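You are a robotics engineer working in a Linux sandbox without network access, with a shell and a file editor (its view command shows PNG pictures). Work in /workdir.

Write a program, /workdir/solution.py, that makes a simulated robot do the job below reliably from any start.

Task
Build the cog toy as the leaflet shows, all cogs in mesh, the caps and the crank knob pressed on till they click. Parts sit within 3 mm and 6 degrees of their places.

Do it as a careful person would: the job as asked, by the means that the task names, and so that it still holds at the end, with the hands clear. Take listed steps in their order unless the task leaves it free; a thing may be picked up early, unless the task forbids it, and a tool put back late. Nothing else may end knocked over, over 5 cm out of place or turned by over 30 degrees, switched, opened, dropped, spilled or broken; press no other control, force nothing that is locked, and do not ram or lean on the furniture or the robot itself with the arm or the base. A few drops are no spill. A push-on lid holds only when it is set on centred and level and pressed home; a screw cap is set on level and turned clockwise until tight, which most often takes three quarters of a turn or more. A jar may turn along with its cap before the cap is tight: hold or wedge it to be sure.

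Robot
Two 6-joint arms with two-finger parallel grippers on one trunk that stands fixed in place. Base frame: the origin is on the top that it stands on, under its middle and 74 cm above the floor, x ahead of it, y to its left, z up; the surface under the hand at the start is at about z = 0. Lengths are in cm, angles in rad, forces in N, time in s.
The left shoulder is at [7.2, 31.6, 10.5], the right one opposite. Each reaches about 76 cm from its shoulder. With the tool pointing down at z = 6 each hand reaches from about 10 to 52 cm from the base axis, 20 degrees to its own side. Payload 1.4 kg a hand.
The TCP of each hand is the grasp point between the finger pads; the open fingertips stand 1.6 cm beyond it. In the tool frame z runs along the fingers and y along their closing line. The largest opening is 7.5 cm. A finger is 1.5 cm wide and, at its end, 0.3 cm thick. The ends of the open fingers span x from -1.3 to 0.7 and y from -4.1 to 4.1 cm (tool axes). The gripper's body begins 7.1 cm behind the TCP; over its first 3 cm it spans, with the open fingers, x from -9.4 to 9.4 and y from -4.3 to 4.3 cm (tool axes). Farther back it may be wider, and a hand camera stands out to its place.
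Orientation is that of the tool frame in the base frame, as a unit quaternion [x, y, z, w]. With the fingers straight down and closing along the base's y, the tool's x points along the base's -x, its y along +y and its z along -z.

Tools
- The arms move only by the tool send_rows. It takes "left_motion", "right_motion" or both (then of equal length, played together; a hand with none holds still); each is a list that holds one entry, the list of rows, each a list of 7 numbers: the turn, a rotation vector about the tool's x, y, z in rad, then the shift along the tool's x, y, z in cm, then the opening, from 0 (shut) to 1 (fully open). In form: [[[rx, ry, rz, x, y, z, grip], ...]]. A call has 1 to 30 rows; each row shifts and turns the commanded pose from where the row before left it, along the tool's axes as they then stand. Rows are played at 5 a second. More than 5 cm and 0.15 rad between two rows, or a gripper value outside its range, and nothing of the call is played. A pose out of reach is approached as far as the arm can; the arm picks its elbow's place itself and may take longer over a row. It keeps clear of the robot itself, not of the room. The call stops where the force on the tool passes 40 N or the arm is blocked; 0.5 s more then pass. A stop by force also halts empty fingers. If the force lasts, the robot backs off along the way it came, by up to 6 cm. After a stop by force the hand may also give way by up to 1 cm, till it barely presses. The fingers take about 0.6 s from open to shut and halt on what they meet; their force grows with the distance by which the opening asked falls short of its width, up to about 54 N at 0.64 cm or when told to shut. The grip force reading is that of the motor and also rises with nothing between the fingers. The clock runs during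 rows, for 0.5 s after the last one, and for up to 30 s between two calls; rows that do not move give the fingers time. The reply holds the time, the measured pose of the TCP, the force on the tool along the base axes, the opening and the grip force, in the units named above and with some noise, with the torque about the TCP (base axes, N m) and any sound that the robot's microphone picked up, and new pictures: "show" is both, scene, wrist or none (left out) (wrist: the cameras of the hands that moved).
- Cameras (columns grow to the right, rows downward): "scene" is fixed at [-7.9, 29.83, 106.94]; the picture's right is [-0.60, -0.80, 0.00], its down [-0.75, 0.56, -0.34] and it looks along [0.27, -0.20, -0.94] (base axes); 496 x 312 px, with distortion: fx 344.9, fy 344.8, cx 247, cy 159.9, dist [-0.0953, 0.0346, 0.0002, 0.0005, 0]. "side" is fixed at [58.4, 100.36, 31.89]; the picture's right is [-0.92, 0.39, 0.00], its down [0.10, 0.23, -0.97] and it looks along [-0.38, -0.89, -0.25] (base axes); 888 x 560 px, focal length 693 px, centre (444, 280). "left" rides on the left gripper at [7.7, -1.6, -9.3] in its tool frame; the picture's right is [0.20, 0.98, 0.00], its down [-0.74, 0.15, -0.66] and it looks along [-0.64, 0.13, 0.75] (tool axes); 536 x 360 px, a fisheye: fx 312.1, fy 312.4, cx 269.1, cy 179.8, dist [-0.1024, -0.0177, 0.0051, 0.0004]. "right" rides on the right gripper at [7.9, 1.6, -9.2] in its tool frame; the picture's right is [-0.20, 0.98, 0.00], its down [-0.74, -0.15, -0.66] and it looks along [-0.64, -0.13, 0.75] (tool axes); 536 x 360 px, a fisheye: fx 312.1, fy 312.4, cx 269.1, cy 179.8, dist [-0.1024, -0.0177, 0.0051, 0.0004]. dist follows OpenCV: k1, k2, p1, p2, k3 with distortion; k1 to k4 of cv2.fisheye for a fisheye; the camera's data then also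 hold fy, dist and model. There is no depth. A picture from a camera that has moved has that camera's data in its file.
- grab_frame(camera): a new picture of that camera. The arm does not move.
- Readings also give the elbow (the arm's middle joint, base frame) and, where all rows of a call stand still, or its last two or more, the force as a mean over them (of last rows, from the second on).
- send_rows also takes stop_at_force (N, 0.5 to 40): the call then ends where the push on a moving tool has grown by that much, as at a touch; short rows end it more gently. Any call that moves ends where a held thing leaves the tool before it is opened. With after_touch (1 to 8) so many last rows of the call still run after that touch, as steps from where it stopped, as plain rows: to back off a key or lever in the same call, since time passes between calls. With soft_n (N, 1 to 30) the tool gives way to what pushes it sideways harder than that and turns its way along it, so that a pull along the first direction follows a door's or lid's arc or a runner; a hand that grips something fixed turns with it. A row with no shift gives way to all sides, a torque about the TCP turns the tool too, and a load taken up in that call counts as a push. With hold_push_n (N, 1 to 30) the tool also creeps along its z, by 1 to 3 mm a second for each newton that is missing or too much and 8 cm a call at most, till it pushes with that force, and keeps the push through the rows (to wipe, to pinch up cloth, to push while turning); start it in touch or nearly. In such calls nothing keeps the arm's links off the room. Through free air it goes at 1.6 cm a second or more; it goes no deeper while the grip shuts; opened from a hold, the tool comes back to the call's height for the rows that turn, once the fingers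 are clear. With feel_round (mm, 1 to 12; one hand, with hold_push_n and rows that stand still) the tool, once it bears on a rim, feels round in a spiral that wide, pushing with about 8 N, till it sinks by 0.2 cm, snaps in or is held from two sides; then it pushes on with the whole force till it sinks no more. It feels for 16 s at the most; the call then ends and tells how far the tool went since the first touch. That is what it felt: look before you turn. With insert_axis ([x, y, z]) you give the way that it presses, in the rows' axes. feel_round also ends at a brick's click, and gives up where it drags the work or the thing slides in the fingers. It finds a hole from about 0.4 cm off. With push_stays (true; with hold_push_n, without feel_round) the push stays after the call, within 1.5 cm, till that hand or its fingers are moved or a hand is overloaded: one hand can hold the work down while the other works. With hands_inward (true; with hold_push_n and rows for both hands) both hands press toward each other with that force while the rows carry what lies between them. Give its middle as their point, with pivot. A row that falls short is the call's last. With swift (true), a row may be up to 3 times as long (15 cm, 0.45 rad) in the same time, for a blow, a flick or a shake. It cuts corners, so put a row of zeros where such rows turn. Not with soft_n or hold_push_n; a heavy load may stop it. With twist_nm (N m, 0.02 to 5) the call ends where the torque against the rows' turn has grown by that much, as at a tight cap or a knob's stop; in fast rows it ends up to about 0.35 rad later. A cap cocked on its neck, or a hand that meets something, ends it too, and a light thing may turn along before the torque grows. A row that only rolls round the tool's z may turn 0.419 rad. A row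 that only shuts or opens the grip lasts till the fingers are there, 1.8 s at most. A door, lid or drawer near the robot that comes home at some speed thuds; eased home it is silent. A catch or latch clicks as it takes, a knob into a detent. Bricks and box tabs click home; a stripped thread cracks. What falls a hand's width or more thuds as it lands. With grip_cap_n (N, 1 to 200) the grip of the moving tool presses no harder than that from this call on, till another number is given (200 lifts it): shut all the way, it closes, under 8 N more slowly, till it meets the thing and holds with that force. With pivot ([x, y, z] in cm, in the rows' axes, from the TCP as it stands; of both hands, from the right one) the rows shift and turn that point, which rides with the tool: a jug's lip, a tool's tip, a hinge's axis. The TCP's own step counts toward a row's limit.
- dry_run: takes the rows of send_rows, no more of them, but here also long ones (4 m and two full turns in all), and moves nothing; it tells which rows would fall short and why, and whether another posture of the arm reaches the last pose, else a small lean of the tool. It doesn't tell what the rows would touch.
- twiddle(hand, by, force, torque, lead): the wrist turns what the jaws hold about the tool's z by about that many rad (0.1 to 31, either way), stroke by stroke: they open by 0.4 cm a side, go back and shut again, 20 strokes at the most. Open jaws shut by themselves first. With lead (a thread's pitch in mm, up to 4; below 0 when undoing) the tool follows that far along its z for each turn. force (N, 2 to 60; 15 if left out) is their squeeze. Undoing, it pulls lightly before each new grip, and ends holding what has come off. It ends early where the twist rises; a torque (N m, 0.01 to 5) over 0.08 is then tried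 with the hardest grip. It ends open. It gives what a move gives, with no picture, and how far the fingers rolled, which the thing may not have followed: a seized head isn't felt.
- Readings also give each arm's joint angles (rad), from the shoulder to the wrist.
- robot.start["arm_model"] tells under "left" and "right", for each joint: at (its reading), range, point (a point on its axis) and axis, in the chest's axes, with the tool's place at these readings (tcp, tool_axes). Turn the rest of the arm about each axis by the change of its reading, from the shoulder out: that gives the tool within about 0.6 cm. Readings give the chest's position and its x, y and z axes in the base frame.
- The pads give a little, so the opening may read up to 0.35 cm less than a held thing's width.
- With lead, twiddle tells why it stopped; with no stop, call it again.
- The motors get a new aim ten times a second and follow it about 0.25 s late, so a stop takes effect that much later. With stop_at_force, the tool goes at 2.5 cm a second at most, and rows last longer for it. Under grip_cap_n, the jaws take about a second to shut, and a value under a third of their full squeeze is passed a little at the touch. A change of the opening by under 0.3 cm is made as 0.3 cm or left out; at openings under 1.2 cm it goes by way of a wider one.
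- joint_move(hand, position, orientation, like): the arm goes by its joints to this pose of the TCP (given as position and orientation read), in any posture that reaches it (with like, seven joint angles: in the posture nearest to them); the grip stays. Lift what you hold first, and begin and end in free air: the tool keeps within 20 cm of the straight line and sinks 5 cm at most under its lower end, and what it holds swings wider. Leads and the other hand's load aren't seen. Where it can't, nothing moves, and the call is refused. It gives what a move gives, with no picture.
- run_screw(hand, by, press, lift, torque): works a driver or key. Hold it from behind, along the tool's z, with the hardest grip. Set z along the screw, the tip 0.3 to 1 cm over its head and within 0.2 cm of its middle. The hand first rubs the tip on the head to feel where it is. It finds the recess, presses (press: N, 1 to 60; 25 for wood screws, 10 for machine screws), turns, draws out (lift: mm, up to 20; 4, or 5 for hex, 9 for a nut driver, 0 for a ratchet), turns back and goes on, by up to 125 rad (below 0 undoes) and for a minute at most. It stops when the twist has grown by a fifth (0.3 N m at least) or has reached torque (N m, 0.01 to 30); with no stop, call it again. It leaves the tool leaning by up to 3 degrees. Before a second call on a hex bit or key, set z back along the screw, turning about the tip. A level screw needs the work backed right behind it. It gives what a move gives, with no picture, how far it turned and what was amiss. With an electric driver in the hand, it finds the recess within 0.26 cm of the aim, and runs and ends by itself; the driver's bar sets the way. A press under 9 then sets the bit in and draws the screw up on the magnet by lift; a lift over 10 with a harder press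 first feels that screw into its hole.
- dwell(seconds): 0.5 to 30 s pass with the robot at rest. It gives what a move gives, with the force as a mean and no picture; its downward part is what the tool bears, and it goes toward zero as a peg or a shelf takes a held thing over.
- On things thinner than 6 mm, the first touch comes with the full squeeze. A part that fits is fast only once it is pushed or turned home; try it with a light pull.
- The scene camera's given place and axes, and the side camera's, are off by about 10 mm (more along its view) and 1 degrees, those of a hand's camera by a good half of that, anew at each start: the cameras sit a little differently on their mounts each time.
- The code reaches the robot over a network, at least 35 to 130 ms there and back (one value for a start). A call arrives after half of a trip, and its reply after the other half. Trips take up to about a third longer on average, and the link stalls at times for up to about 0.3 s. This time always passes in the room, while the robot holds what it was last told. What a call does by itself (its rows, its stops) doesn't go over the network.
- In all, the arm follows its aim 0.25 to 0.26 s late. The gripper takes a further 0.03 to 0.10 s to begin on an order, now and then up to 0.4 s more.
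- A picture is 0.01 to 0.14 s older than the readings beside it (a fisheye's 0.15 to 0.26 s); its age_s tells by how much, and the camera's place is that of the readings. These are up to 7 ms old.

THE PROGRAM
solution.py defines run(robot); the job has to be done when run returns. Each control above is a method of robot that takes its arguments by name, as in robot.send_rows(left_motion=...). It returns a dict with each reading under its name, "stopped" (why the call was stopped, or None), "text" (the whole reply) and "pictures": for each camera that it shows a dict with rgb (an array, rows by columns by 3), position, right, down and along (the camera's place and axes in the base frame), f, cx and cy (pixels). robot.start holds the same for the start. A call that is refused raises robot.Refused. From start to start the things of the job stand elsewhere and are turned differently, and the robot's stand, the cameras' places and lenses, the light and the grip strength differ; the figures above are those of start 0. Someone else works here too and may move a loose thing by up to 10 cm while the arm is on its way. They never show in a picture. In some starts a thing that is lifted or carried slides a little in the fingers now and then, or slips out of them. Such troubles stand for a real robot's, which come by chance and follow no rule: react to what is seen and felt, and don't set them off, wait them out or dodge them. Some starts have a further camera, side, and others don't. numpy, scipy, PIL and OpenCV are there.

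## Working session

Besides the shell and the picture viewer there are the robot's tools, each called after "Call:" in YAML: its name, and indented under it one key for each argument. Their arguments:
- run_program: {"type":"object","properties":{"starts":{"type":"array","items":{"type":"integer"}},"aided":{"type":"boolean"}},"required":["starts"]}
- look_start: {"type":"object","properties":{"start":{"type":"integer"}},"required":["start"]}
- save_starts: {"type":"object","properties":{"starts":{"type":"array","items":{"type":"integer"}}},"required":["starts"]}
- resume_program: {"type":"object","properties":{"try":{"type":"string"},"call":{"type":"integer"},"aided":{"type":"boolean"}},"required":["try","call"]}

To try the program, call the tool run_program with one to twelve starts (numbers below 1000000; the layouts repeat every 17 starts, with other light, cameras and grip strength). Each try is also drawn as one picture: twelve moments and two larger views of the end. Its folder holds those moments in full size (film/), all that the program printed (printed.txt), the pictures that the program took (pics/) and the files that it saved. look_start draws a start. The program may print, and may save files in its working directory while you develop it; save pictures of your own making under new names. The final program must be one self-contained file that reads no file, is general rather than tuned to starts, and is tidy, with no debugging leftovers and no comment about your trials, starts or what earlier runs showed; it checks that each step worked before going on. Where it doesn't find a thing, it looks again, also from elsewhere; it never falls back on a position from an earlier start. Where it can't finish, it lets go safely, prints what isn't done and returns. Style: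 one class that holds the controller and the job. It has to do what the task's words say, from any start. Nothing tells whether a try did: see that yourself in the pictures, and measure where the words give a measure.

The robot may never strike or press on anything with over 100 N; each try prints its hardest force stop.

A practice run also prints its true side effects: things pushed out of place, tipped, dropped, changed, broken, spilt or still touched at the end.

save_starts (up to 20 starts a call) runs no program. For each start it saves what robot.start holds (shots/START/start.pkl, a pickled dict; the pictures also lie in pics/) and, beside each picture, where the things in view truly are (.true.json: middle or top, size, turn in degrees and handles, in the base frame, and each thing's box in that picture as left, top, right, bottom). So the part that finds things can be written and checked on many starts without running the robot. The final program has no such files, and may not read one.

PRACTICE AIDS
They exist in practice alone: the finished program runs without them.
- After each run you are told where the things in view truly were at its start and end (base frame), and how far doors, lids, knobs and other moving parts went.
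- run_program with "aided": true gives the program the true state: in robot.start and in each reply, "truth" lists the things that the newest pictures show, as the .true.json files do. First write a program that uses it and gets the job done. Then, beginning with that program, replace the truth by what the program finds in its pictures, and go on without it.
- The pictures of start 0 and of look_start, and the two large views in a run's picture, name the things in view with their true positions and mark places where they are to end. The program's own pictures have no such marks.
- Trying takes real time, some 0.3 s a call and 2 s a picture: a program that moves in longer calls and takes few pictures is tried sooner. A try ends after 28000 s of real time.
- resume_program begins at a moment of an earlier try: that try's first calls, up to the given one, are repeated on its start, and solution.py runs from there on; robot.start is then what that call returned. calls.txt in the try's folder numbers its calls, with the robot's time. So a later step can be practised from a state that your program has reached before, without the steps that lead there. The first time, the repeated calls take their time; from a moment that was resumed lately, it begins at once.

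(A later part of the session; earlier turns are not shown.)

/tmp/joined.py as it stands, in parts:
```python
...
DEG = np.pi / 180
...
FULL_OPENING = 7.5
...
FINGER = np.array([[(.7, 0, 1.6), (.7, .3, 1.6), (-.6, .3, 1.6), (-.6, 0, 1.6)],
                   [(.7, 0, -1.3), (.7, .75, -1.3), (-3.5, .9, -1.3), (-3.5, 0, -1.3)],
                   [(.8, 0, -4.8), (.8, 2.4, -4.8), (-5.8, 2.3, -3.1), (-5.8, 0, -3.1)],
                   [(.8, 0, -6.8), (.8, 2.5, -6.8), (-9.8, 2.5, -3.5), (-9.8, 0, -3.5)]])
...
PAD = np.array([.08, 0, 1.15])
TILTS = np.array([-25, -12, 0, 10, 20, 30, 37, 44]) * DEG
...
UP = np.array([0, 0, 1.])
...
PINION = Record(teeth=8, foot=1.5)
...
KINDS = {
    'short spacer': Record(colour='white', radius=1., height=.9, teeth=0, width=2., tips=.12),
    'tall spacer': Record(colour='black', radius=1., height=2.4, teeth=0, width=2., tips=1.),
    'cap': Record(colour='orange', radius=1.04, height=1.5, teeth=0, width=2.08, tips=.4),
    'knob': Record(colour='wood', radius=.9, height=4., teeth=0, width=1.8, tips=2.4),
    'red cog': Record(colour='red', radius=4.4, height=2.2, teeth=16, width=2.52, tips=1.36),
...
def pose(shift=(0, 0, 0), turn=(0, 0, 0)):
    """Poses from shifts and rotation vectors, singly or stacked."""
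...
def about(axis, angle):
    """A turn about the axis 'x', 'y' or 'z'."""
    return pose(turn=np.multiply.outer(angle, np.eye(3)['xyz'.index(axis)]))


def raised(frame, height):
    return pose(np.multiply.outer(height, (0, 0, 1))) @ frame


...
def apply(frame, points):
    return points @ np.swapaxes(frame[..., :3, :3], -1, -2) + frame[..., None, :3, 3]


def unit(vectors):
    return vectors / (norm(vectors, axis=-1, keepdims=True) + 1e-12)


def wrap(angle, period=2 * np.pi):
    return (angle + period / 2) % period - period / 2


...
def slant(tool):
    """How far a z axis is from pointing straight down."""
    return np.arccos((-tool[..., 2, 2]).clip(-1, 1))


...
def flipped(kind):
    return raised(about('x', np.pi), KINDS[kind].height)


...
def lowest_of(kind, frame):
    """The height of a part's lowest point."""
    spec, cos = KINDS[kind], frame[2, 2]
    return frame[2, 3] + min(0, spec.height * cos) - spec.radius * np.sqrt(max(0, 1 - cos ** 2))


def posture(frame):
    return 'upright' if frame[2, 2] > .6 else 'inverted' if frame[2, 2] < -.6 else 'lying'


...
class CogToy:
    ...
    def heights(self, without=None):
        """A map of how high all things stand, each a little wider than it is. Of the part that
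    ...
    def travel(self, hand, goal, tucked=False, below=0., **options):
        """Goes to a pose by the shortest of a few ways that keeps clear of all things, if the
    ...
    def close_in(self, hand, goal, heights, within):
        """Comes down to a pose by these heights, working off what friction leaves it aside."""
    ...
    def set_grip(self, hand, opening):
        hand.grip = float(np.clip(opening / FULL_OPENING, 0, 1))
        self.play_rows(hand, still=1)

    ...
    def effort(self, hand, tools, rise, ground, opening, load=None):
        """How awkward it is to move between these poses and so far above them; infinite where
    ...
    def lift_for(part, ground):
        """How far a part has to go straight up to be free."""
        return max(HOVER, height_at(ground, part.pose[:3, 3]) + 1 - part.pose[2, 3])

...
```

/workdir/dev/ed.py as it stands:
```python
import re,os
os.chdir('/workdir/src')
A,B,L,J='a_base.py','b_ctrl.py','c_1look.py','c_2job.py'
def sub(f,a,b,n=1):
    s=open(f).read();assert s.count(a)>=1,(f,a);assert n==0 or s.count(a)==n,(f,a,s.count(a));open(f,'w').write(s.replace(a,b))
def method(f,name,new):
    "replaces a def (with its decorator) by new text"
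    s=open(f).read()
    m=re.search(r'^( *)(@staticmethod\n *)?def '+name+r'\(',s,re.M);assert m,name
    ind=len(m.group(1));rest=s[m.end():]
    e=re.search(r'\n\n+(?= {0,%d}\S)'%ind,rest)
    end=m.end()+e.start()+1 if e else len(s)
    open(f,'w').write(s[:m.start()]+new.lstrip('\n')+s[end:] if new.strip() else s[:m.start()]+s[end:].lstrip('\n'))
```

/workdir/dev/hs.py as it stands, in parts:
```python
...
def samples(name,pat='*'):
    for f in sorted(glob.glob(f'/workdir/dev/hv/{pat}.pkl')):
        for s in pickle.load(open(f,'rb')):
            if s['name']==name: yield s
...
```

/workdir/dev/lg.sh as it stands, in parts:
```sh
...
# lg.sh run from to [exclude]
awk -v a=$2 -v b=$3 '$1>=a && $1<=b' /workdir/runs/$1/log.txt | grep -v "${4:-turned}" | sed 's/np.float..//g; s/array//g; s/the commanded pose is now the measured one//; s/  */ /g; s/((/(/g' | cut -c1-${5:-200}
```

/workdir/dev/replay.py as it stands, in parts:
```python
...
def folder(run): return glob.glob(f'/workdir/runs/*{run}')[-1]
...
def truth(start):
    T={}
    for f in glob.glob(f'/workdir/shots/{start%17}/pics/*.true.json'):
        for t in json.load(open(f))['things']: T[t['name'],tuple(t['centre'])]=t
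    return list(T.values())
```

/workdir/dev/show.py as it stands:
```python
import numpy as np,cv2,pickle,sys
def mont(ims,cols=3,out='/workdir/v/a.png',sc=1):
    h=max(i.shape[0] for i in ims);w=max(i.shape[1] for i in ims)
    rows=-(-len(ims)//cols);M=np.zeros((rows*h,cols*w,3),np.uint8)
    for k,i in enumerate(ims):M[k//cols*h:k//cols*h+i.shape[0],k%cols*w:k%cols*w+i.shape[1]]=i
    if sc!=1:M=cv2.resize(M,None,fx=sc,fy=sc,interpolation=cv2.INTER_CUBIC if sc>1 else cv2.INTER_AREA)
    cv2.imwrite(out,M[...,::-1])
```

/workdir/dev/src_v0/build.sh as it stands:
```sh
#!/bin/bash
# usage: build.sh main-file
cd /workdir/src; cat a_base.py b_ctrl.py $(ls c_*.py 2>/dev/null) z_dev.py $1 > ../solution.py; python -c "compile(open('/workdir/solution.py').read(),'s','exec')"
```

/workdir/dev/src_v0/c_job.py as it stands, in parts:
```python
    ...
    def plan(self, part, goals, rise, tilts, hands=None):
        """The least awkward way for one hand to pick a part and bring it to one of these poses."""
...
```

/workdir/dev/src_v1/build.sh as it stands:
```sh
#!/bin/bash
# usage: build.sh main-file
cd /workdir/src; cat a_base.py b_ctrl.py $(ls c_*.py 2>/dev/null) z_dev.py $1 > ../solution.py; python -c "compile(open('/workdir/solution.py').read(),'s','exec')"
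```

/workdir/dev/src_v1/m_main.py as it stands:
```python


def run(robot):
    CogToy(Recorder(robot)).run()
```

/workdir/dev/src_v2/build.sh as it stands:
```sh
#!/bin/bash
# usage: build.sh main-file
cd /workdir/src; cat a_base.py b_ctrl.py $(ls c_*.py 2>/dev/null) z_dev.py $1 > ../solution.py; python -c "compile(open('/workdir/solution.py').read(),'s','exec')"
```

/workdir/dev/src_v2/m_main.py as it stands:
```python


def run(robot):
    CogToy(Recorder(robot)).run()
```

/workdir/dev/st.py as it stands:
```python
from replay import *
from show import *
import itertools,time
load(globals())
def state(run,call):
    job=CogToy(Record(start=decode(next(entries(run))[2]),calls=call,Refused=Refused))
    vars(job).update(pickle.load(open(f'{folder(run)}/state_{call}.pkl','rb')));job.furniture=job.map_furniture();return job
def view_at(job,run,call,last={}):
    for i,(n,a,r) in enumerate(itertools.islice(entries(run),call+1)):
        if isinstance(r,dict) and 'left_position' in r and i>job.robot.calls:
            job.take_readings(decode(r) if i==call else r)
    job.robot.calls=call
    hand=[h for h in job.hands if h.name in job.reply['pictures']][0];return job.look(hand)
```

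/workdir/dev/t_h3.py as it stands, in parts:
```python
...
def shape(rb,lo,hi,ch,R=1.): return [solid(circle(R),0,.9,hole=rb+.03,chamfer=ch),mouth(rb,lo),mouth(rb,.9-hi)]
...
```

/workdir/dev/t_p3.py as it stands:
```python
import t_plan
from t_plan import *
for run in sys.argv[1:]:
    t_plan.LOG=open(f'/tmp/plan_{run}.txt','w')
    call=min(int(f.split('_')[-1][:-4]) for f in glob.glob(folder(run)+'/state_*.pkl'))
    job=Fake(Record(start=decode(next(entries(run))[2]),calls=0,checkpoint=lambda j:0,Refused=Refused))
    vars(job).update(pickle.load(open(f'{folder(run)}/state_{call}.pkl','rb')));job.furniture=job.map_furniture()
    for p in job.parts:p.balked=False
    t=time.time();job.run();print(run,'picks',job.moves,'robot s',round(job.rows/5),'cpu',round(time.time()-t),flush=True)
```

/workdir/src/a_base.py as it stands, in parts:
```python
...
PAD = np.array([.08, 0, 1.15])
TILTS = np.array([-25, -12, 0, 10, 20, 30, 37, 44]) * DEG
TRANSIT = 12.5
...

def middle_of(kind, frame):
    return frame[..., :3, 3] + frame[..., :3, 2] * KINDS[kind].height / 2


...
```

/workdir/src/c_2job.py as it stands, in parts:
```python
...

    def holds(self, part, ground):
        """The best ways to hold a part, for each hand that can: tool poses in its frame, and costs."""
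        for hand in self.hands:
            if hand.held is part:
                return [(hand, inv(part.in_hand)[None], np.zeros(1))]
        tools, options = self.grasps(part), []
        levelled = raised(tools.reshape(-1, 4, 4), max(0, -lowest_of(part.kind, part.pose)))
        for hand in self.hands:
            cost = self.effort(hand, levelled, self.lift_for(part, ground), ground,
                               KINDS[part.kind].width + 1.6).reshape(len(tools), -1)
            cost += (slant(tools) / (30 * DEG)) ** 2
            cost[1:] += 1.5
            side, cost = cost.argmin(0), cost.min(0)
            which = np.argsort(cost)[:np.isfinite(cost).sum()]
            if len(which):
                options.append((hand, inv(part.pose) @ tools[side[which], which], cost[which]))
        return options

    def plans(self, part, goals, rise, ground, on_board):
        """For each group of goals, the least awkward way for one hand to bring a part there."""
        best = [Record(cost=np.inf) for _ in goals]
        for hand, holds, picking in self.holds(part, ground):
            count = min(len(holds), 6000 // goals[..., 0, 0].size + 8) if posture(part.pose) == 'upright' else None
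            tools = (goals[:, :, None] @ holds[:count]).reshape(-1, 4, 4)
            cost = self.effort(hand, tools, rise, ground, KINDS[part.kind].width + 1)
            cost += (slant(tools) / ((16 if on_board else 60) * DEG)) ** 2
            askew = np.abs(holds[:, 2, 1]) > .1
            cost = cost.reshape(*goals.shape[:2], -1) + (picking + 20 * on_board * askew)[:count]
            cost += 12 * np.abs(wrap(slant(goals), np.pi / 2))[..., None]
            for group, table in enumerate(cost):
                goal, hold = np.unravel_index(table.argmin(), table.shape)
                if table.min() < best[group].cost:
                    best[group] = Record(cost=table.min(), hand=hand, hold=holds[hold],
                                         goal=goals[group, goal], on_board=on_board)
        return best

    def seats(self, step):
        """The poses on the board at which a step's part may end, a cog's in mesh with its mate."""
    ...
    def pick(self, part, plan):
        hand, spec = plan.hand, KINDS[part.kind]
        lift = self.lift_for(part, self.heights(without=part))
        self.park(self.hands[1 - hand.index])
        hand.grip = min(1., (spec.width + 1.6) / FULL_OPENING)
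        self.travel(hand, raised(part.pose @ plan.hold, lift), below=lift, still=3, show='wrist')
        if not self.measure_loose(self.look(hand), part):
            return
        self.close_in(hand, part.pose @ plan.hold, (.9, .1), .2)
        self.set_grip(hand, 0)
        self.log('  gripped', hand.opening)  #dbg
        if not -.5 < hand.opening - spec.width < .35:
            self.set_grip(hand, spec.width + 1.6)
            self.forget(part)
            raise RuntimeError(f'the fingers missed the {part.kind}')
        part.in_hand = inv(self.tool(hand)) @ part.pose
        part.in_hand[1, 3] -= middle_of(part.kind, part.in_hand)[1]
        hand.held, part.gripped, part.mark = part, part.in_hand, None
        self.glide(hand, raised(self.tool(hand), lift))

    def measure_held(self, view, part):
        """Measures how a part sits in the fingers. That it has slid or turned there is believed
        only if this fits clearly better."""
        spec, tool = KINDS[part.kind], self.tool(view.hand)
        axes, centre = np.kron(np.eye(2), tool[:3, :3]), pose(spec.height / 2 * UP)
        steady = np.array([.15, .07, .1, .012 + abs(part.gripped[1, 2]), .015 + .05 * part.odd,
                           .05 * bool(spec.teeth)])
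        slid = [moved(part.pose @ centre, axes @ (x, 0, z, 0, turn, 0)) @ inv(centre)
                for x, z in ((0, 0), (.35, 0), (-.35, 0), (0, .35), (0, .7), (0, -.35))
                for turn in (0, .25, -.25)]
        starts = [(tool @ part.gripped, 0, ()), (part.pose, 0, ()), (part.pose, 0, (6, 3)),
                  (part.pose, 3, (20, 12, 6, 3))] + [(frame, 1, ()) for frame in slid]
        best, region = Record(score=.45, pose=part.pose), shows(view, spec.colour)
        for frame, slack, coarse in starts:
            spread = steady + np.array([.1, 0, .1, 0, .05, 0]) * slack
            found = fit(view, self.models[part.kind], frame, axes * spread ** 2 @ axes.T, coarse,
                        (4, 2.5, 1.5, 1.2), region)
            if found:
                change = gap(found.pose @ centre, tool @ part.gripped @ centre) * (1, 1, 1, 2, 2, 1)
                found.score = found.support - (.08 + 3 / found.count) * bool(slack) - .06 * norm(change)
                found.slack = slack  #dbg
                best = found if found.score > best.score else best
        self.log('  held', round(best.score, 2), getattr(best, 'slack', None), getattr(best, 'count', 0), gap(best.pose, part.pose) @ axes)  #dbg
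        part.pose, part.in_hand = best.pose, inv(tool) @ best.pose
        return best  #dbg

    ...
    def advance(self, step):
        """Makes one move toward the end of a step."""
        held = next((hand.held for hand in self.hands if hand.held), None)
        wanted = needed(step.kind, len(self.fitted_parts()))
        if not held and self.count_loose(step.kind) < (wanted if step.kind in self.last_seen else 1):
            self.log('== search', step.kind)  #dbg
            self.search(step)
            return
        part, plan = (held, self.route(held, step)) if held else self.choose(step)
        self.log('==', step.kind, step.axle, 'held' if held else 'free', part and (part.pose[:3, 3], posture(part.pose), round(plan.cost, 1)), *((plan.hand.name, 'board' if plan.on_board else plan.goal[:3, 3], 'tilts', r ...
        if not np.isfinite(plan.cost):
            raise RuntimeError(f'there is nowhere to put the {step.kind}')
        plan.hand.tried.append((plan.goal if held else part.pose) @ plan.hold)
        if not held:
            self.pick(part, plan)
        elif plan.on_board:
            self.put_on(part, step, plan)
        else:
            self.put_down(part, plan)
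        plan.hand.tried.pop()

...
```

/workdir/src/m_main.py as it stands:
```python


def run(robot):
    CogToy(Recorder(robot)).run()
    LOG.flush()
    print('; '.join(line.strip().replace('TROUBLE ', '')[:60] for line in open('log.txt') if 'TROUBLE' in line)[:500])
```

```bash
cd /workdir/dev; cat > /tmp/e5.py <<'EOF'
import sys;sys.path.insert(0,'/workdir/dev')
from ed import *
sub(A,"TILTS = np.array([-25, -12, 0, 10, 20, 30, 37, 44]) * DEG","TILTS = np.array([-25, -18, -10, 0, 10, 20, 30, 37, 44]) * DEG")
method(J,'grasps','''
    @staticmethod
    def grasps(part, lean=0.):
        """Tool poses that would hold a part where it rests; one that lies may be taken with the
        hand leaning aside."""
        spec, frame, count, shifts = KINDS[part.kind], part.pose, 24, [0]
        tips = spec.tips
        if posture(frame) == 'lying':
            axis = frame[:3, 2]
            across = unit(np.cross(UP, axis))
            frame = pose(middle_of(part.kind, frame))
            frame[:3, :3] = np.c_[axis, across, np.cross(axis, across)]
            count, tips = 2, .12 - spec.radius + (spec.radius + .2) * abs(np.sin(lean))
            shifts = np.unique(np.array([-1, 0, 1]) * max(0, spec.height / 2 - .85))
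        elif posture(frame) == 'inverted':
            frame, tips = frame @ flipped(part.kind), .15
        elif part.kind == 'yellow cog':
            count = PINION.teeth
        yaw, tilt, shift = (each.ravel() for each in np.meshgrid(
            np.arange(count) * 2 * np.pi / count, TILTS, shifts))
        turn = about('z', yaw) @ about('x', lean) @ about('y', np.pi - tilt)
        height = tips - apply(turn, FINGER[0] * (1, 0, 1) - PAD)[..., 2].min(-1)
        return frame @ pose(np.c_[shift, 0 * shift, height]) @ turn @ pose(-PAD)
''')
method(J,'holds','''
    def holds(self, part, ground):
        """The ways to hold a part, the best first, for each hand that can. Where the hand can not
        get right over it, it may stand aside, and a finger draws the part in as they shut."""
        for hand in self.hands:
            if hand.held is part:
                return [Record(hand=hand, tools=inv(part.in_hand)[None], cost=np.zeros(1), aside=[0])]
        spare = (FULL_OPENING - KINDS[part.kind].width - .9) / 2
        variants = [(0, 0), (0, spare), (0, -spare)]
        if posture(part.pose) == 'lying':
            variants += [(lean * DEG, 0) for lean in (-15, 15, -30, 30)]
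        tools = np.array([self.grasps(part, lean) for lean, _ in variants])
        levelled, options = raised(tools, max(0, -lowest_of(part.kind, part.pose))), []
        for hand in self.hands:
            cost = (slant(tools) / (30 * DEG)) ** 2 + [
                self.effort(hand, poses @ pose((0, aside, 0)), self.lift_for(part, ground), ground,
                            opening_for(part.kind, aside)) + 2 * bool(lean or aside)
                for poses, (lean, aside) in zip(levelled, variants)]
            which = np.argsort(cost.min(0))[:np.isfinite(cost).any(0).sum()]
            chosen = cost.argmin(0)[which]
            if len(which):
                options.append(Record(hand=hand, tools=inv(part.pose) @ tools[chosen, which],
                                      cost=cost[chosen, which], aside=np.array(variants)[chosen, 1]))
        return options
''')
method(J,'plans','''
    def plans(self, part, goals, rise, ground, on_board):
        """For each group of goals, the least awkward way for one hand to bring a part there."""
        best = [Record(cost=np.inf) for _ in goals]
        count = 6000 // goals[..., 0, 0].size + 8 if posture(part.pose) == 'upright' else None
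        for holds in self.holds(part, ground):
            tools = (goals[:, :, None] @ holds.tools[:count]).reshape(-1, 4, 4)
            cost = self.effort(holds.hand, tools, rise, ground, KINDS[part.kind].width + 1)
            cost += (slant(tools) / ((16 if on_board else 60) * DEG)) ** 2
            cost = cost.reshape(*goals.shape[:2], -1) + holds.cost[:count]
            cost += 12 * np.abs(wrap(slant(goals), np.pi / 2))[..., None]
            for group, table in enumerate(cost):
                goal, hold = np.unravel_index(table.argmin(), table.shape)
                if table.min() < best[group].cost:
                    best[group] = Record(cost=table.min(), hand=holds.hand, hold=holds.tools[hold],
                                         aside=holds.aside[hold], goal=goals[group, goal],
                                         on_board=on_board)
        return best
''')
sub(A,'''def middle_of(kind, frame):''','''def opening_for(kind, aside):
    """How wide the fingers open to take a part that is so far from their middle."""
    return min(FULL_OPENING, KINDS[kind].width + 1.6 + 2 * abs(aside))


def middle_of(kind, frame):''')
sub(J,"""        hand.grip = min(1., (spec.width + 1.6) / FULL_OPENING)
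        self.travel(hand, raised(part.pose @ plan.hold, lift),""","""        hold, opening = plan.hold @ pose((0, plan.aside, 0)), opening_for(part.kind, plan.aside)
        hand.grip = opening / FULL_OPENING
        self.travel(hand, raised(part.pose @ hold, lift),""")
sub(J,"self.close_in(hand, part.pose @ plan.hold, (.9, .1), .2)","self.close_in(hand, part.pose @ hold, (.9, .1), .2)")
sub(J,"""            self.set_grip(hand, spec.width + 1.6)
            self.forget""","""            self.set_grip(hand, opening)
            self.forget""")
sub(J,"""        steady = np.array([.15, .07, .1, .012 + abs(part.gripped[1, 2]), .015 + .05 * part.odd,
                           .05 * bool(spec.teeth)])
""","""        steady = np.array([.15, .07, .1, .012, .015 + .05 * part.odd, .05 * bool(spec.teeth)])
""")
sub(J,"plan.hand.tried.append((plan.goal if held else part.pose) @ plan.hold)","plan.hand.tried.append((plan.goal if held else part.pose) @ plan.hold @ pose((0, plan.aside, 0)))")
sub(J,"'tilts', round(","plan.aside, 'tilts', round(")
EOF
python /tmp/e5.py
(python t_p3.py 014_start2 014_start11 > /tmp/p1.txt 2>&1 &  python t_p3.py 014_start6 014_start7 > /tmp/p2.txt 2>&1; wait); cat /tmp/p1.txt /tmp/p2.txt | cut -c1-200| tail -30; for r in 2 11 6; do echo == $r; grep -h 'TROUBLE\|==' /tmp/plan_014_start$r.txt | sed 's/np.float..//g; s/array//g; s/  */ /g' | grep -v 'board 0.* tilts' | cut -c1-170 | head -14; done
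```

```text
The cog toy is built.
014_start2 picks 17 robot s 385 cpu 8
The cog toy is built.
014_start11 picks 18 robot s 390 cpu 8
The cog toy is built.
014_start6 picks 22 robot s 458 cpu 16
The cog toy is built.
014_start7 picks 18 robot s 379 cpu 9
== 2
27 == short spacer 3 free (([47.72, -9.2 , 0. ]), 'upright', (2.6)) right board -2.3 tilts 0 0
40 == short spacer 4 free (([10.34, 23.6 , 0. ]), 'upright', (5.0)) left board -2.3 tilts 10 10
202 == knob 0 free (([ 16.54, -30.11, 0.86]), 'lying', (5.9)) right [37.32 29.68 0.17] 0.0 tilts 25 54
208 == knob 0 held (([ 16.54, -30.11, 4.36]), 'lying', (5.1)) right [37.32 29.68 0.17] 0 tilts 25 54
== 11
40 == short spacer 4 free (([24.07, 31.32, 0. ]), 'upright', (2.0)) left [12. 7.5 0. ] 0.0 tilts 0 0
45 == short spacer 4 held (([24.07, 31.32, 3.5 ]), 'upright', (2.0)) left [15. 0. 0.] 0 tilts 0 0
197 == cap 4 free (([ 13.6 , -29.82, 0. ]), 'upright', (5.2)) right board -2.26 tilts 10 10
210 == knob 0 free (([ 26. , -66.57, 0.87]), 'lying', (7.1)) right [ 20.86 -40.74 0.13] 0.0 tilts 44 38
215 == knob 0 held (([ 26. , -66.57, 4.37]), 'lying', (4.5)) right [ 20.86 -40.74 0.13] 0 tilts 44 38
== 6
92 == blue cog 3 free (([15.46, 23.23, 0. ]), 'upright', (2.7)) left [16.5 4.5 0. ] 0.0 tilts 10 10
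98 == blue cog 3 held (([15.46, 23.23, 3.5 ]), 'upright', (2.3)) left [16.5 4.5 0. ] 0 tilts 10 10
132 == red cog 0 free (([ 64.99, -45.3 , 0. ]), 'upright', (4.1)) right [ 28.5 -45. 0. ] 0.0 tilts 37 37
137 == red cog 0 held (([ 64.99, -45.3 , 3.5 ]), 'upright', (2.5)) right [ 28.5 -45. 0. ] 0 tilts 37 37
192 == cap 3 free (([37.28, 14.47, 0. ]), 'upright', (2.2)) left [15. -3. 0.] 0.0 tilts 0 0
198 == cap 3 held (([37.28, 14.47, 3.5 ]), 'upright', (2.1)) left [15. -3. 0.] 0 tilts 0 0
216 == cap 4 free (([ 67.05, -25.99, 0. ]), 'upright', (4.2)) right [ 34.5 -48. 0. ] 0.0 tilts 37 37
221 == cap 4 held (([ 67.05, -25.99, 3.5 ]), 'upright', (2.7)) right [ 34.5 -48. 0. ] 0 tilts 37 37
238 == knob 0 free (([ 69.72, -34.48, 0.74]), 'lying', (51.7)) right [22. 6. 0.9] 0.0 tilts 31 32
243 == knob 0 held (([ 69.87, -34.44, 4.33]), 'lying', (47.8)) right [22. 6. 0.9] 0 tilts 31 32
248 == knob 0 free (([22. , 6. , 0.9]), 'lying', (6.7)) left [20.82 -1.18 0.17] 0.0 tilts 25 54
254 == knob 0 held (([22. , 6. , 4.4]), 'lying', (5.3)) left [20.82 -1.18 0.17] 0 tilts 25 54
```

```bash
cd /workdir/dev; cat > /tmp/e5.py <<'EOF'
import sys;sys.path.insert(0,'/workdir/dev')
from ed import *
sub(J,"+ 2 * bool(lean or aside)","+ 3 * abs(lean) + 6 * bool(aside)")
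EOF
python /tmp/e5.py; sed -i "s/    for p in job.parts:p.balked=False/    job.parts=[p for p in job.parts if p.looks>.8]\n    for p in job.parts:p.balked=False/" t_p3.py
grep -m1 ' survey ' ../runs/014_start2/log.txt | grep -o "('short[^)]*)"
(python t_p3.py 014_start2  > /tmp/p1.txt 2>&1 &  python t_p3.py 014_start11 > /tmp/p2.txt 2>&1; wait); cat /tmp/p1.txt /tmp/p2.txt | cut -c1-200| tail -30; for r in 2 11; do echo == $r; grep -h 'TROUBLE\|==' /tmp/plan_014_start$r.txt | sed 's/np.float..//g; s/array//g; s/  */ /g' | grep -v 'board 0.* tilts' | cut -c1-170 | head -14; done
```

```text
('short spacer', 'upright', [37.3, 36.8], 4.6)
('short spacer', 'upright', [47.7, -9.2], 1.5)
('short spacer', 'upright', [10.3, 23.6], 2.8)
('short spacer', 'upright', [34.3, -31.0], 0.9)
('short spacer', 'upright', [12.8, -28.9], 3.7)
The cog toy is built.
014_start2 picks 17 robot s 385 cpu 8
The cog toy is built.
014_start11 picks 18 robot s 390 cpu 9
== 2
27 == short spacer 3 free (([47.72, -9.2 , 0. ]), 'upright', (6.6)) right board -2.3 tilts 0 0
40 == short spacer 4 free (([10.34, 23.6 , 0. ]), 'upright', (9.0)) left board -2.3 tilts 10 10
202 == knob 0 free (([ 16.54, -30.11, 0.86]), 'lying', (5.9)) right [37.32 29.68 0.17] 0.0 tilts 25 54
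208 == knob 0 held (([ 16.54, -30.11, 4.36]), 'lying', (5.1)) right [37.32 29.68 0.17] 0 tilts 25 54
== 11
40 == short spacer 4 free (([24.07, 31.32, 0. ]), 'upright', (2.0)) left [12. 7.5 0. ] 0.0 tilts 0 0
45 == short spacer 4 held (([24.07, 31.32, 3.5 ]), 'upright', (2.0)) left [15. 0. 0.] 0 tilts 0 0
197 == cap 4 free (([ 13.6 , -29.82, 0. ]), 'upright', (7.1)) right [ 19.5 -40.5 0. ] 0.0 tilts 25 25
198 TROUBLE there is no clear way
198 == cap 4 free (([ 13.6 , -29.82, 0. ]), 'upright', (9.2)) right board -2.26 tilts 10 10
210 == knob 0 free (([ 26. , -66.57, 0.87]), 'lying', (7.1)) right [ 20.86 -40.74 0.13] 0.0 tilts 44 38
215 == knob 0 held (([ 26. , -66.57, 4.37]), 'lying', (4.5)) right [ 20.86 -40.74 0.13] 0 tilts 44 38
```

```bash
cd /workdir/dev; cat > t_tmp.py <<'EOF'
from st import *
run='014_start2';call=min(int(f.split('_')[-1][:-4]) for f in glob.glob(folder(run)+'/state_*.pkl'))
job=state(run,call)
print([(t['name'],t['centre'][:2]) for t in truth(2) if 'spacer' in t['name'] or 'board' in t['name'] or 'leaf' in t['name']])
g=job.heights();im=cv2.applyColorMap(np.uint8((g/8).clip(0,1)*255),cv2.COLORMAP_JET)[...,::-1]
im=np.ascontiguousarray(im.transpose(1,0,2)[::-1,::-1]);mont([im],1,sc=1.3)
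EOF
python t_tmp.py
```

```text
[('cog board', [22.9, -0.6]), ('tall spacer', [8.8, 14.0]), ('short spacer', [38.9, 36.5]), ('short spacer', [11.9, 23.5]), ('short spacer', [14.3, -29.1]), ('short spacer', [35.9, -31.2])]
```

View /workdir/v/a.png

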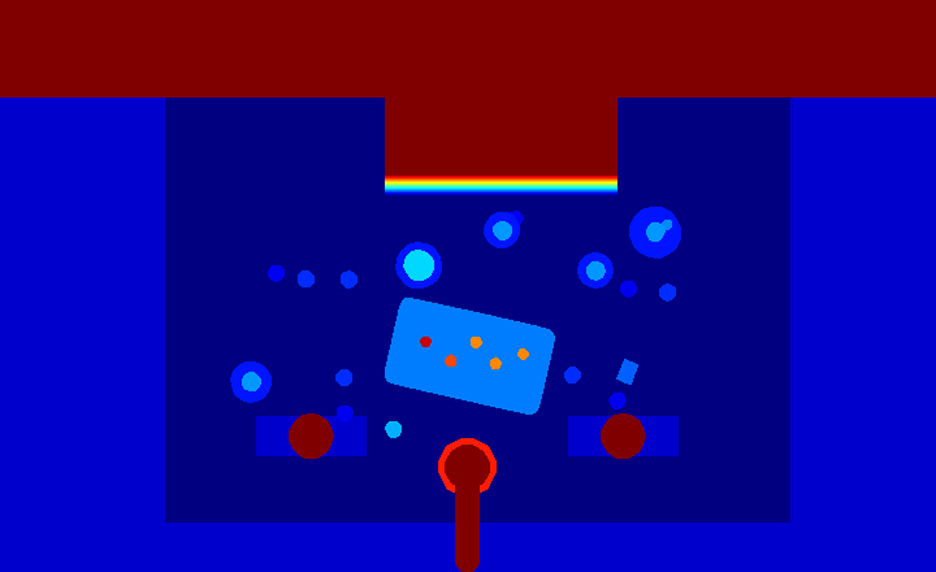

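```bash
cd /workdir/src; ./build.sh m_main.py; rm -rf ../dev/src_v3; cp -r ../src ../dev/src_v3; df -h /workdir | tail -1
```

```text
/dev/vda        252G  3.1G   79G   4% /
```

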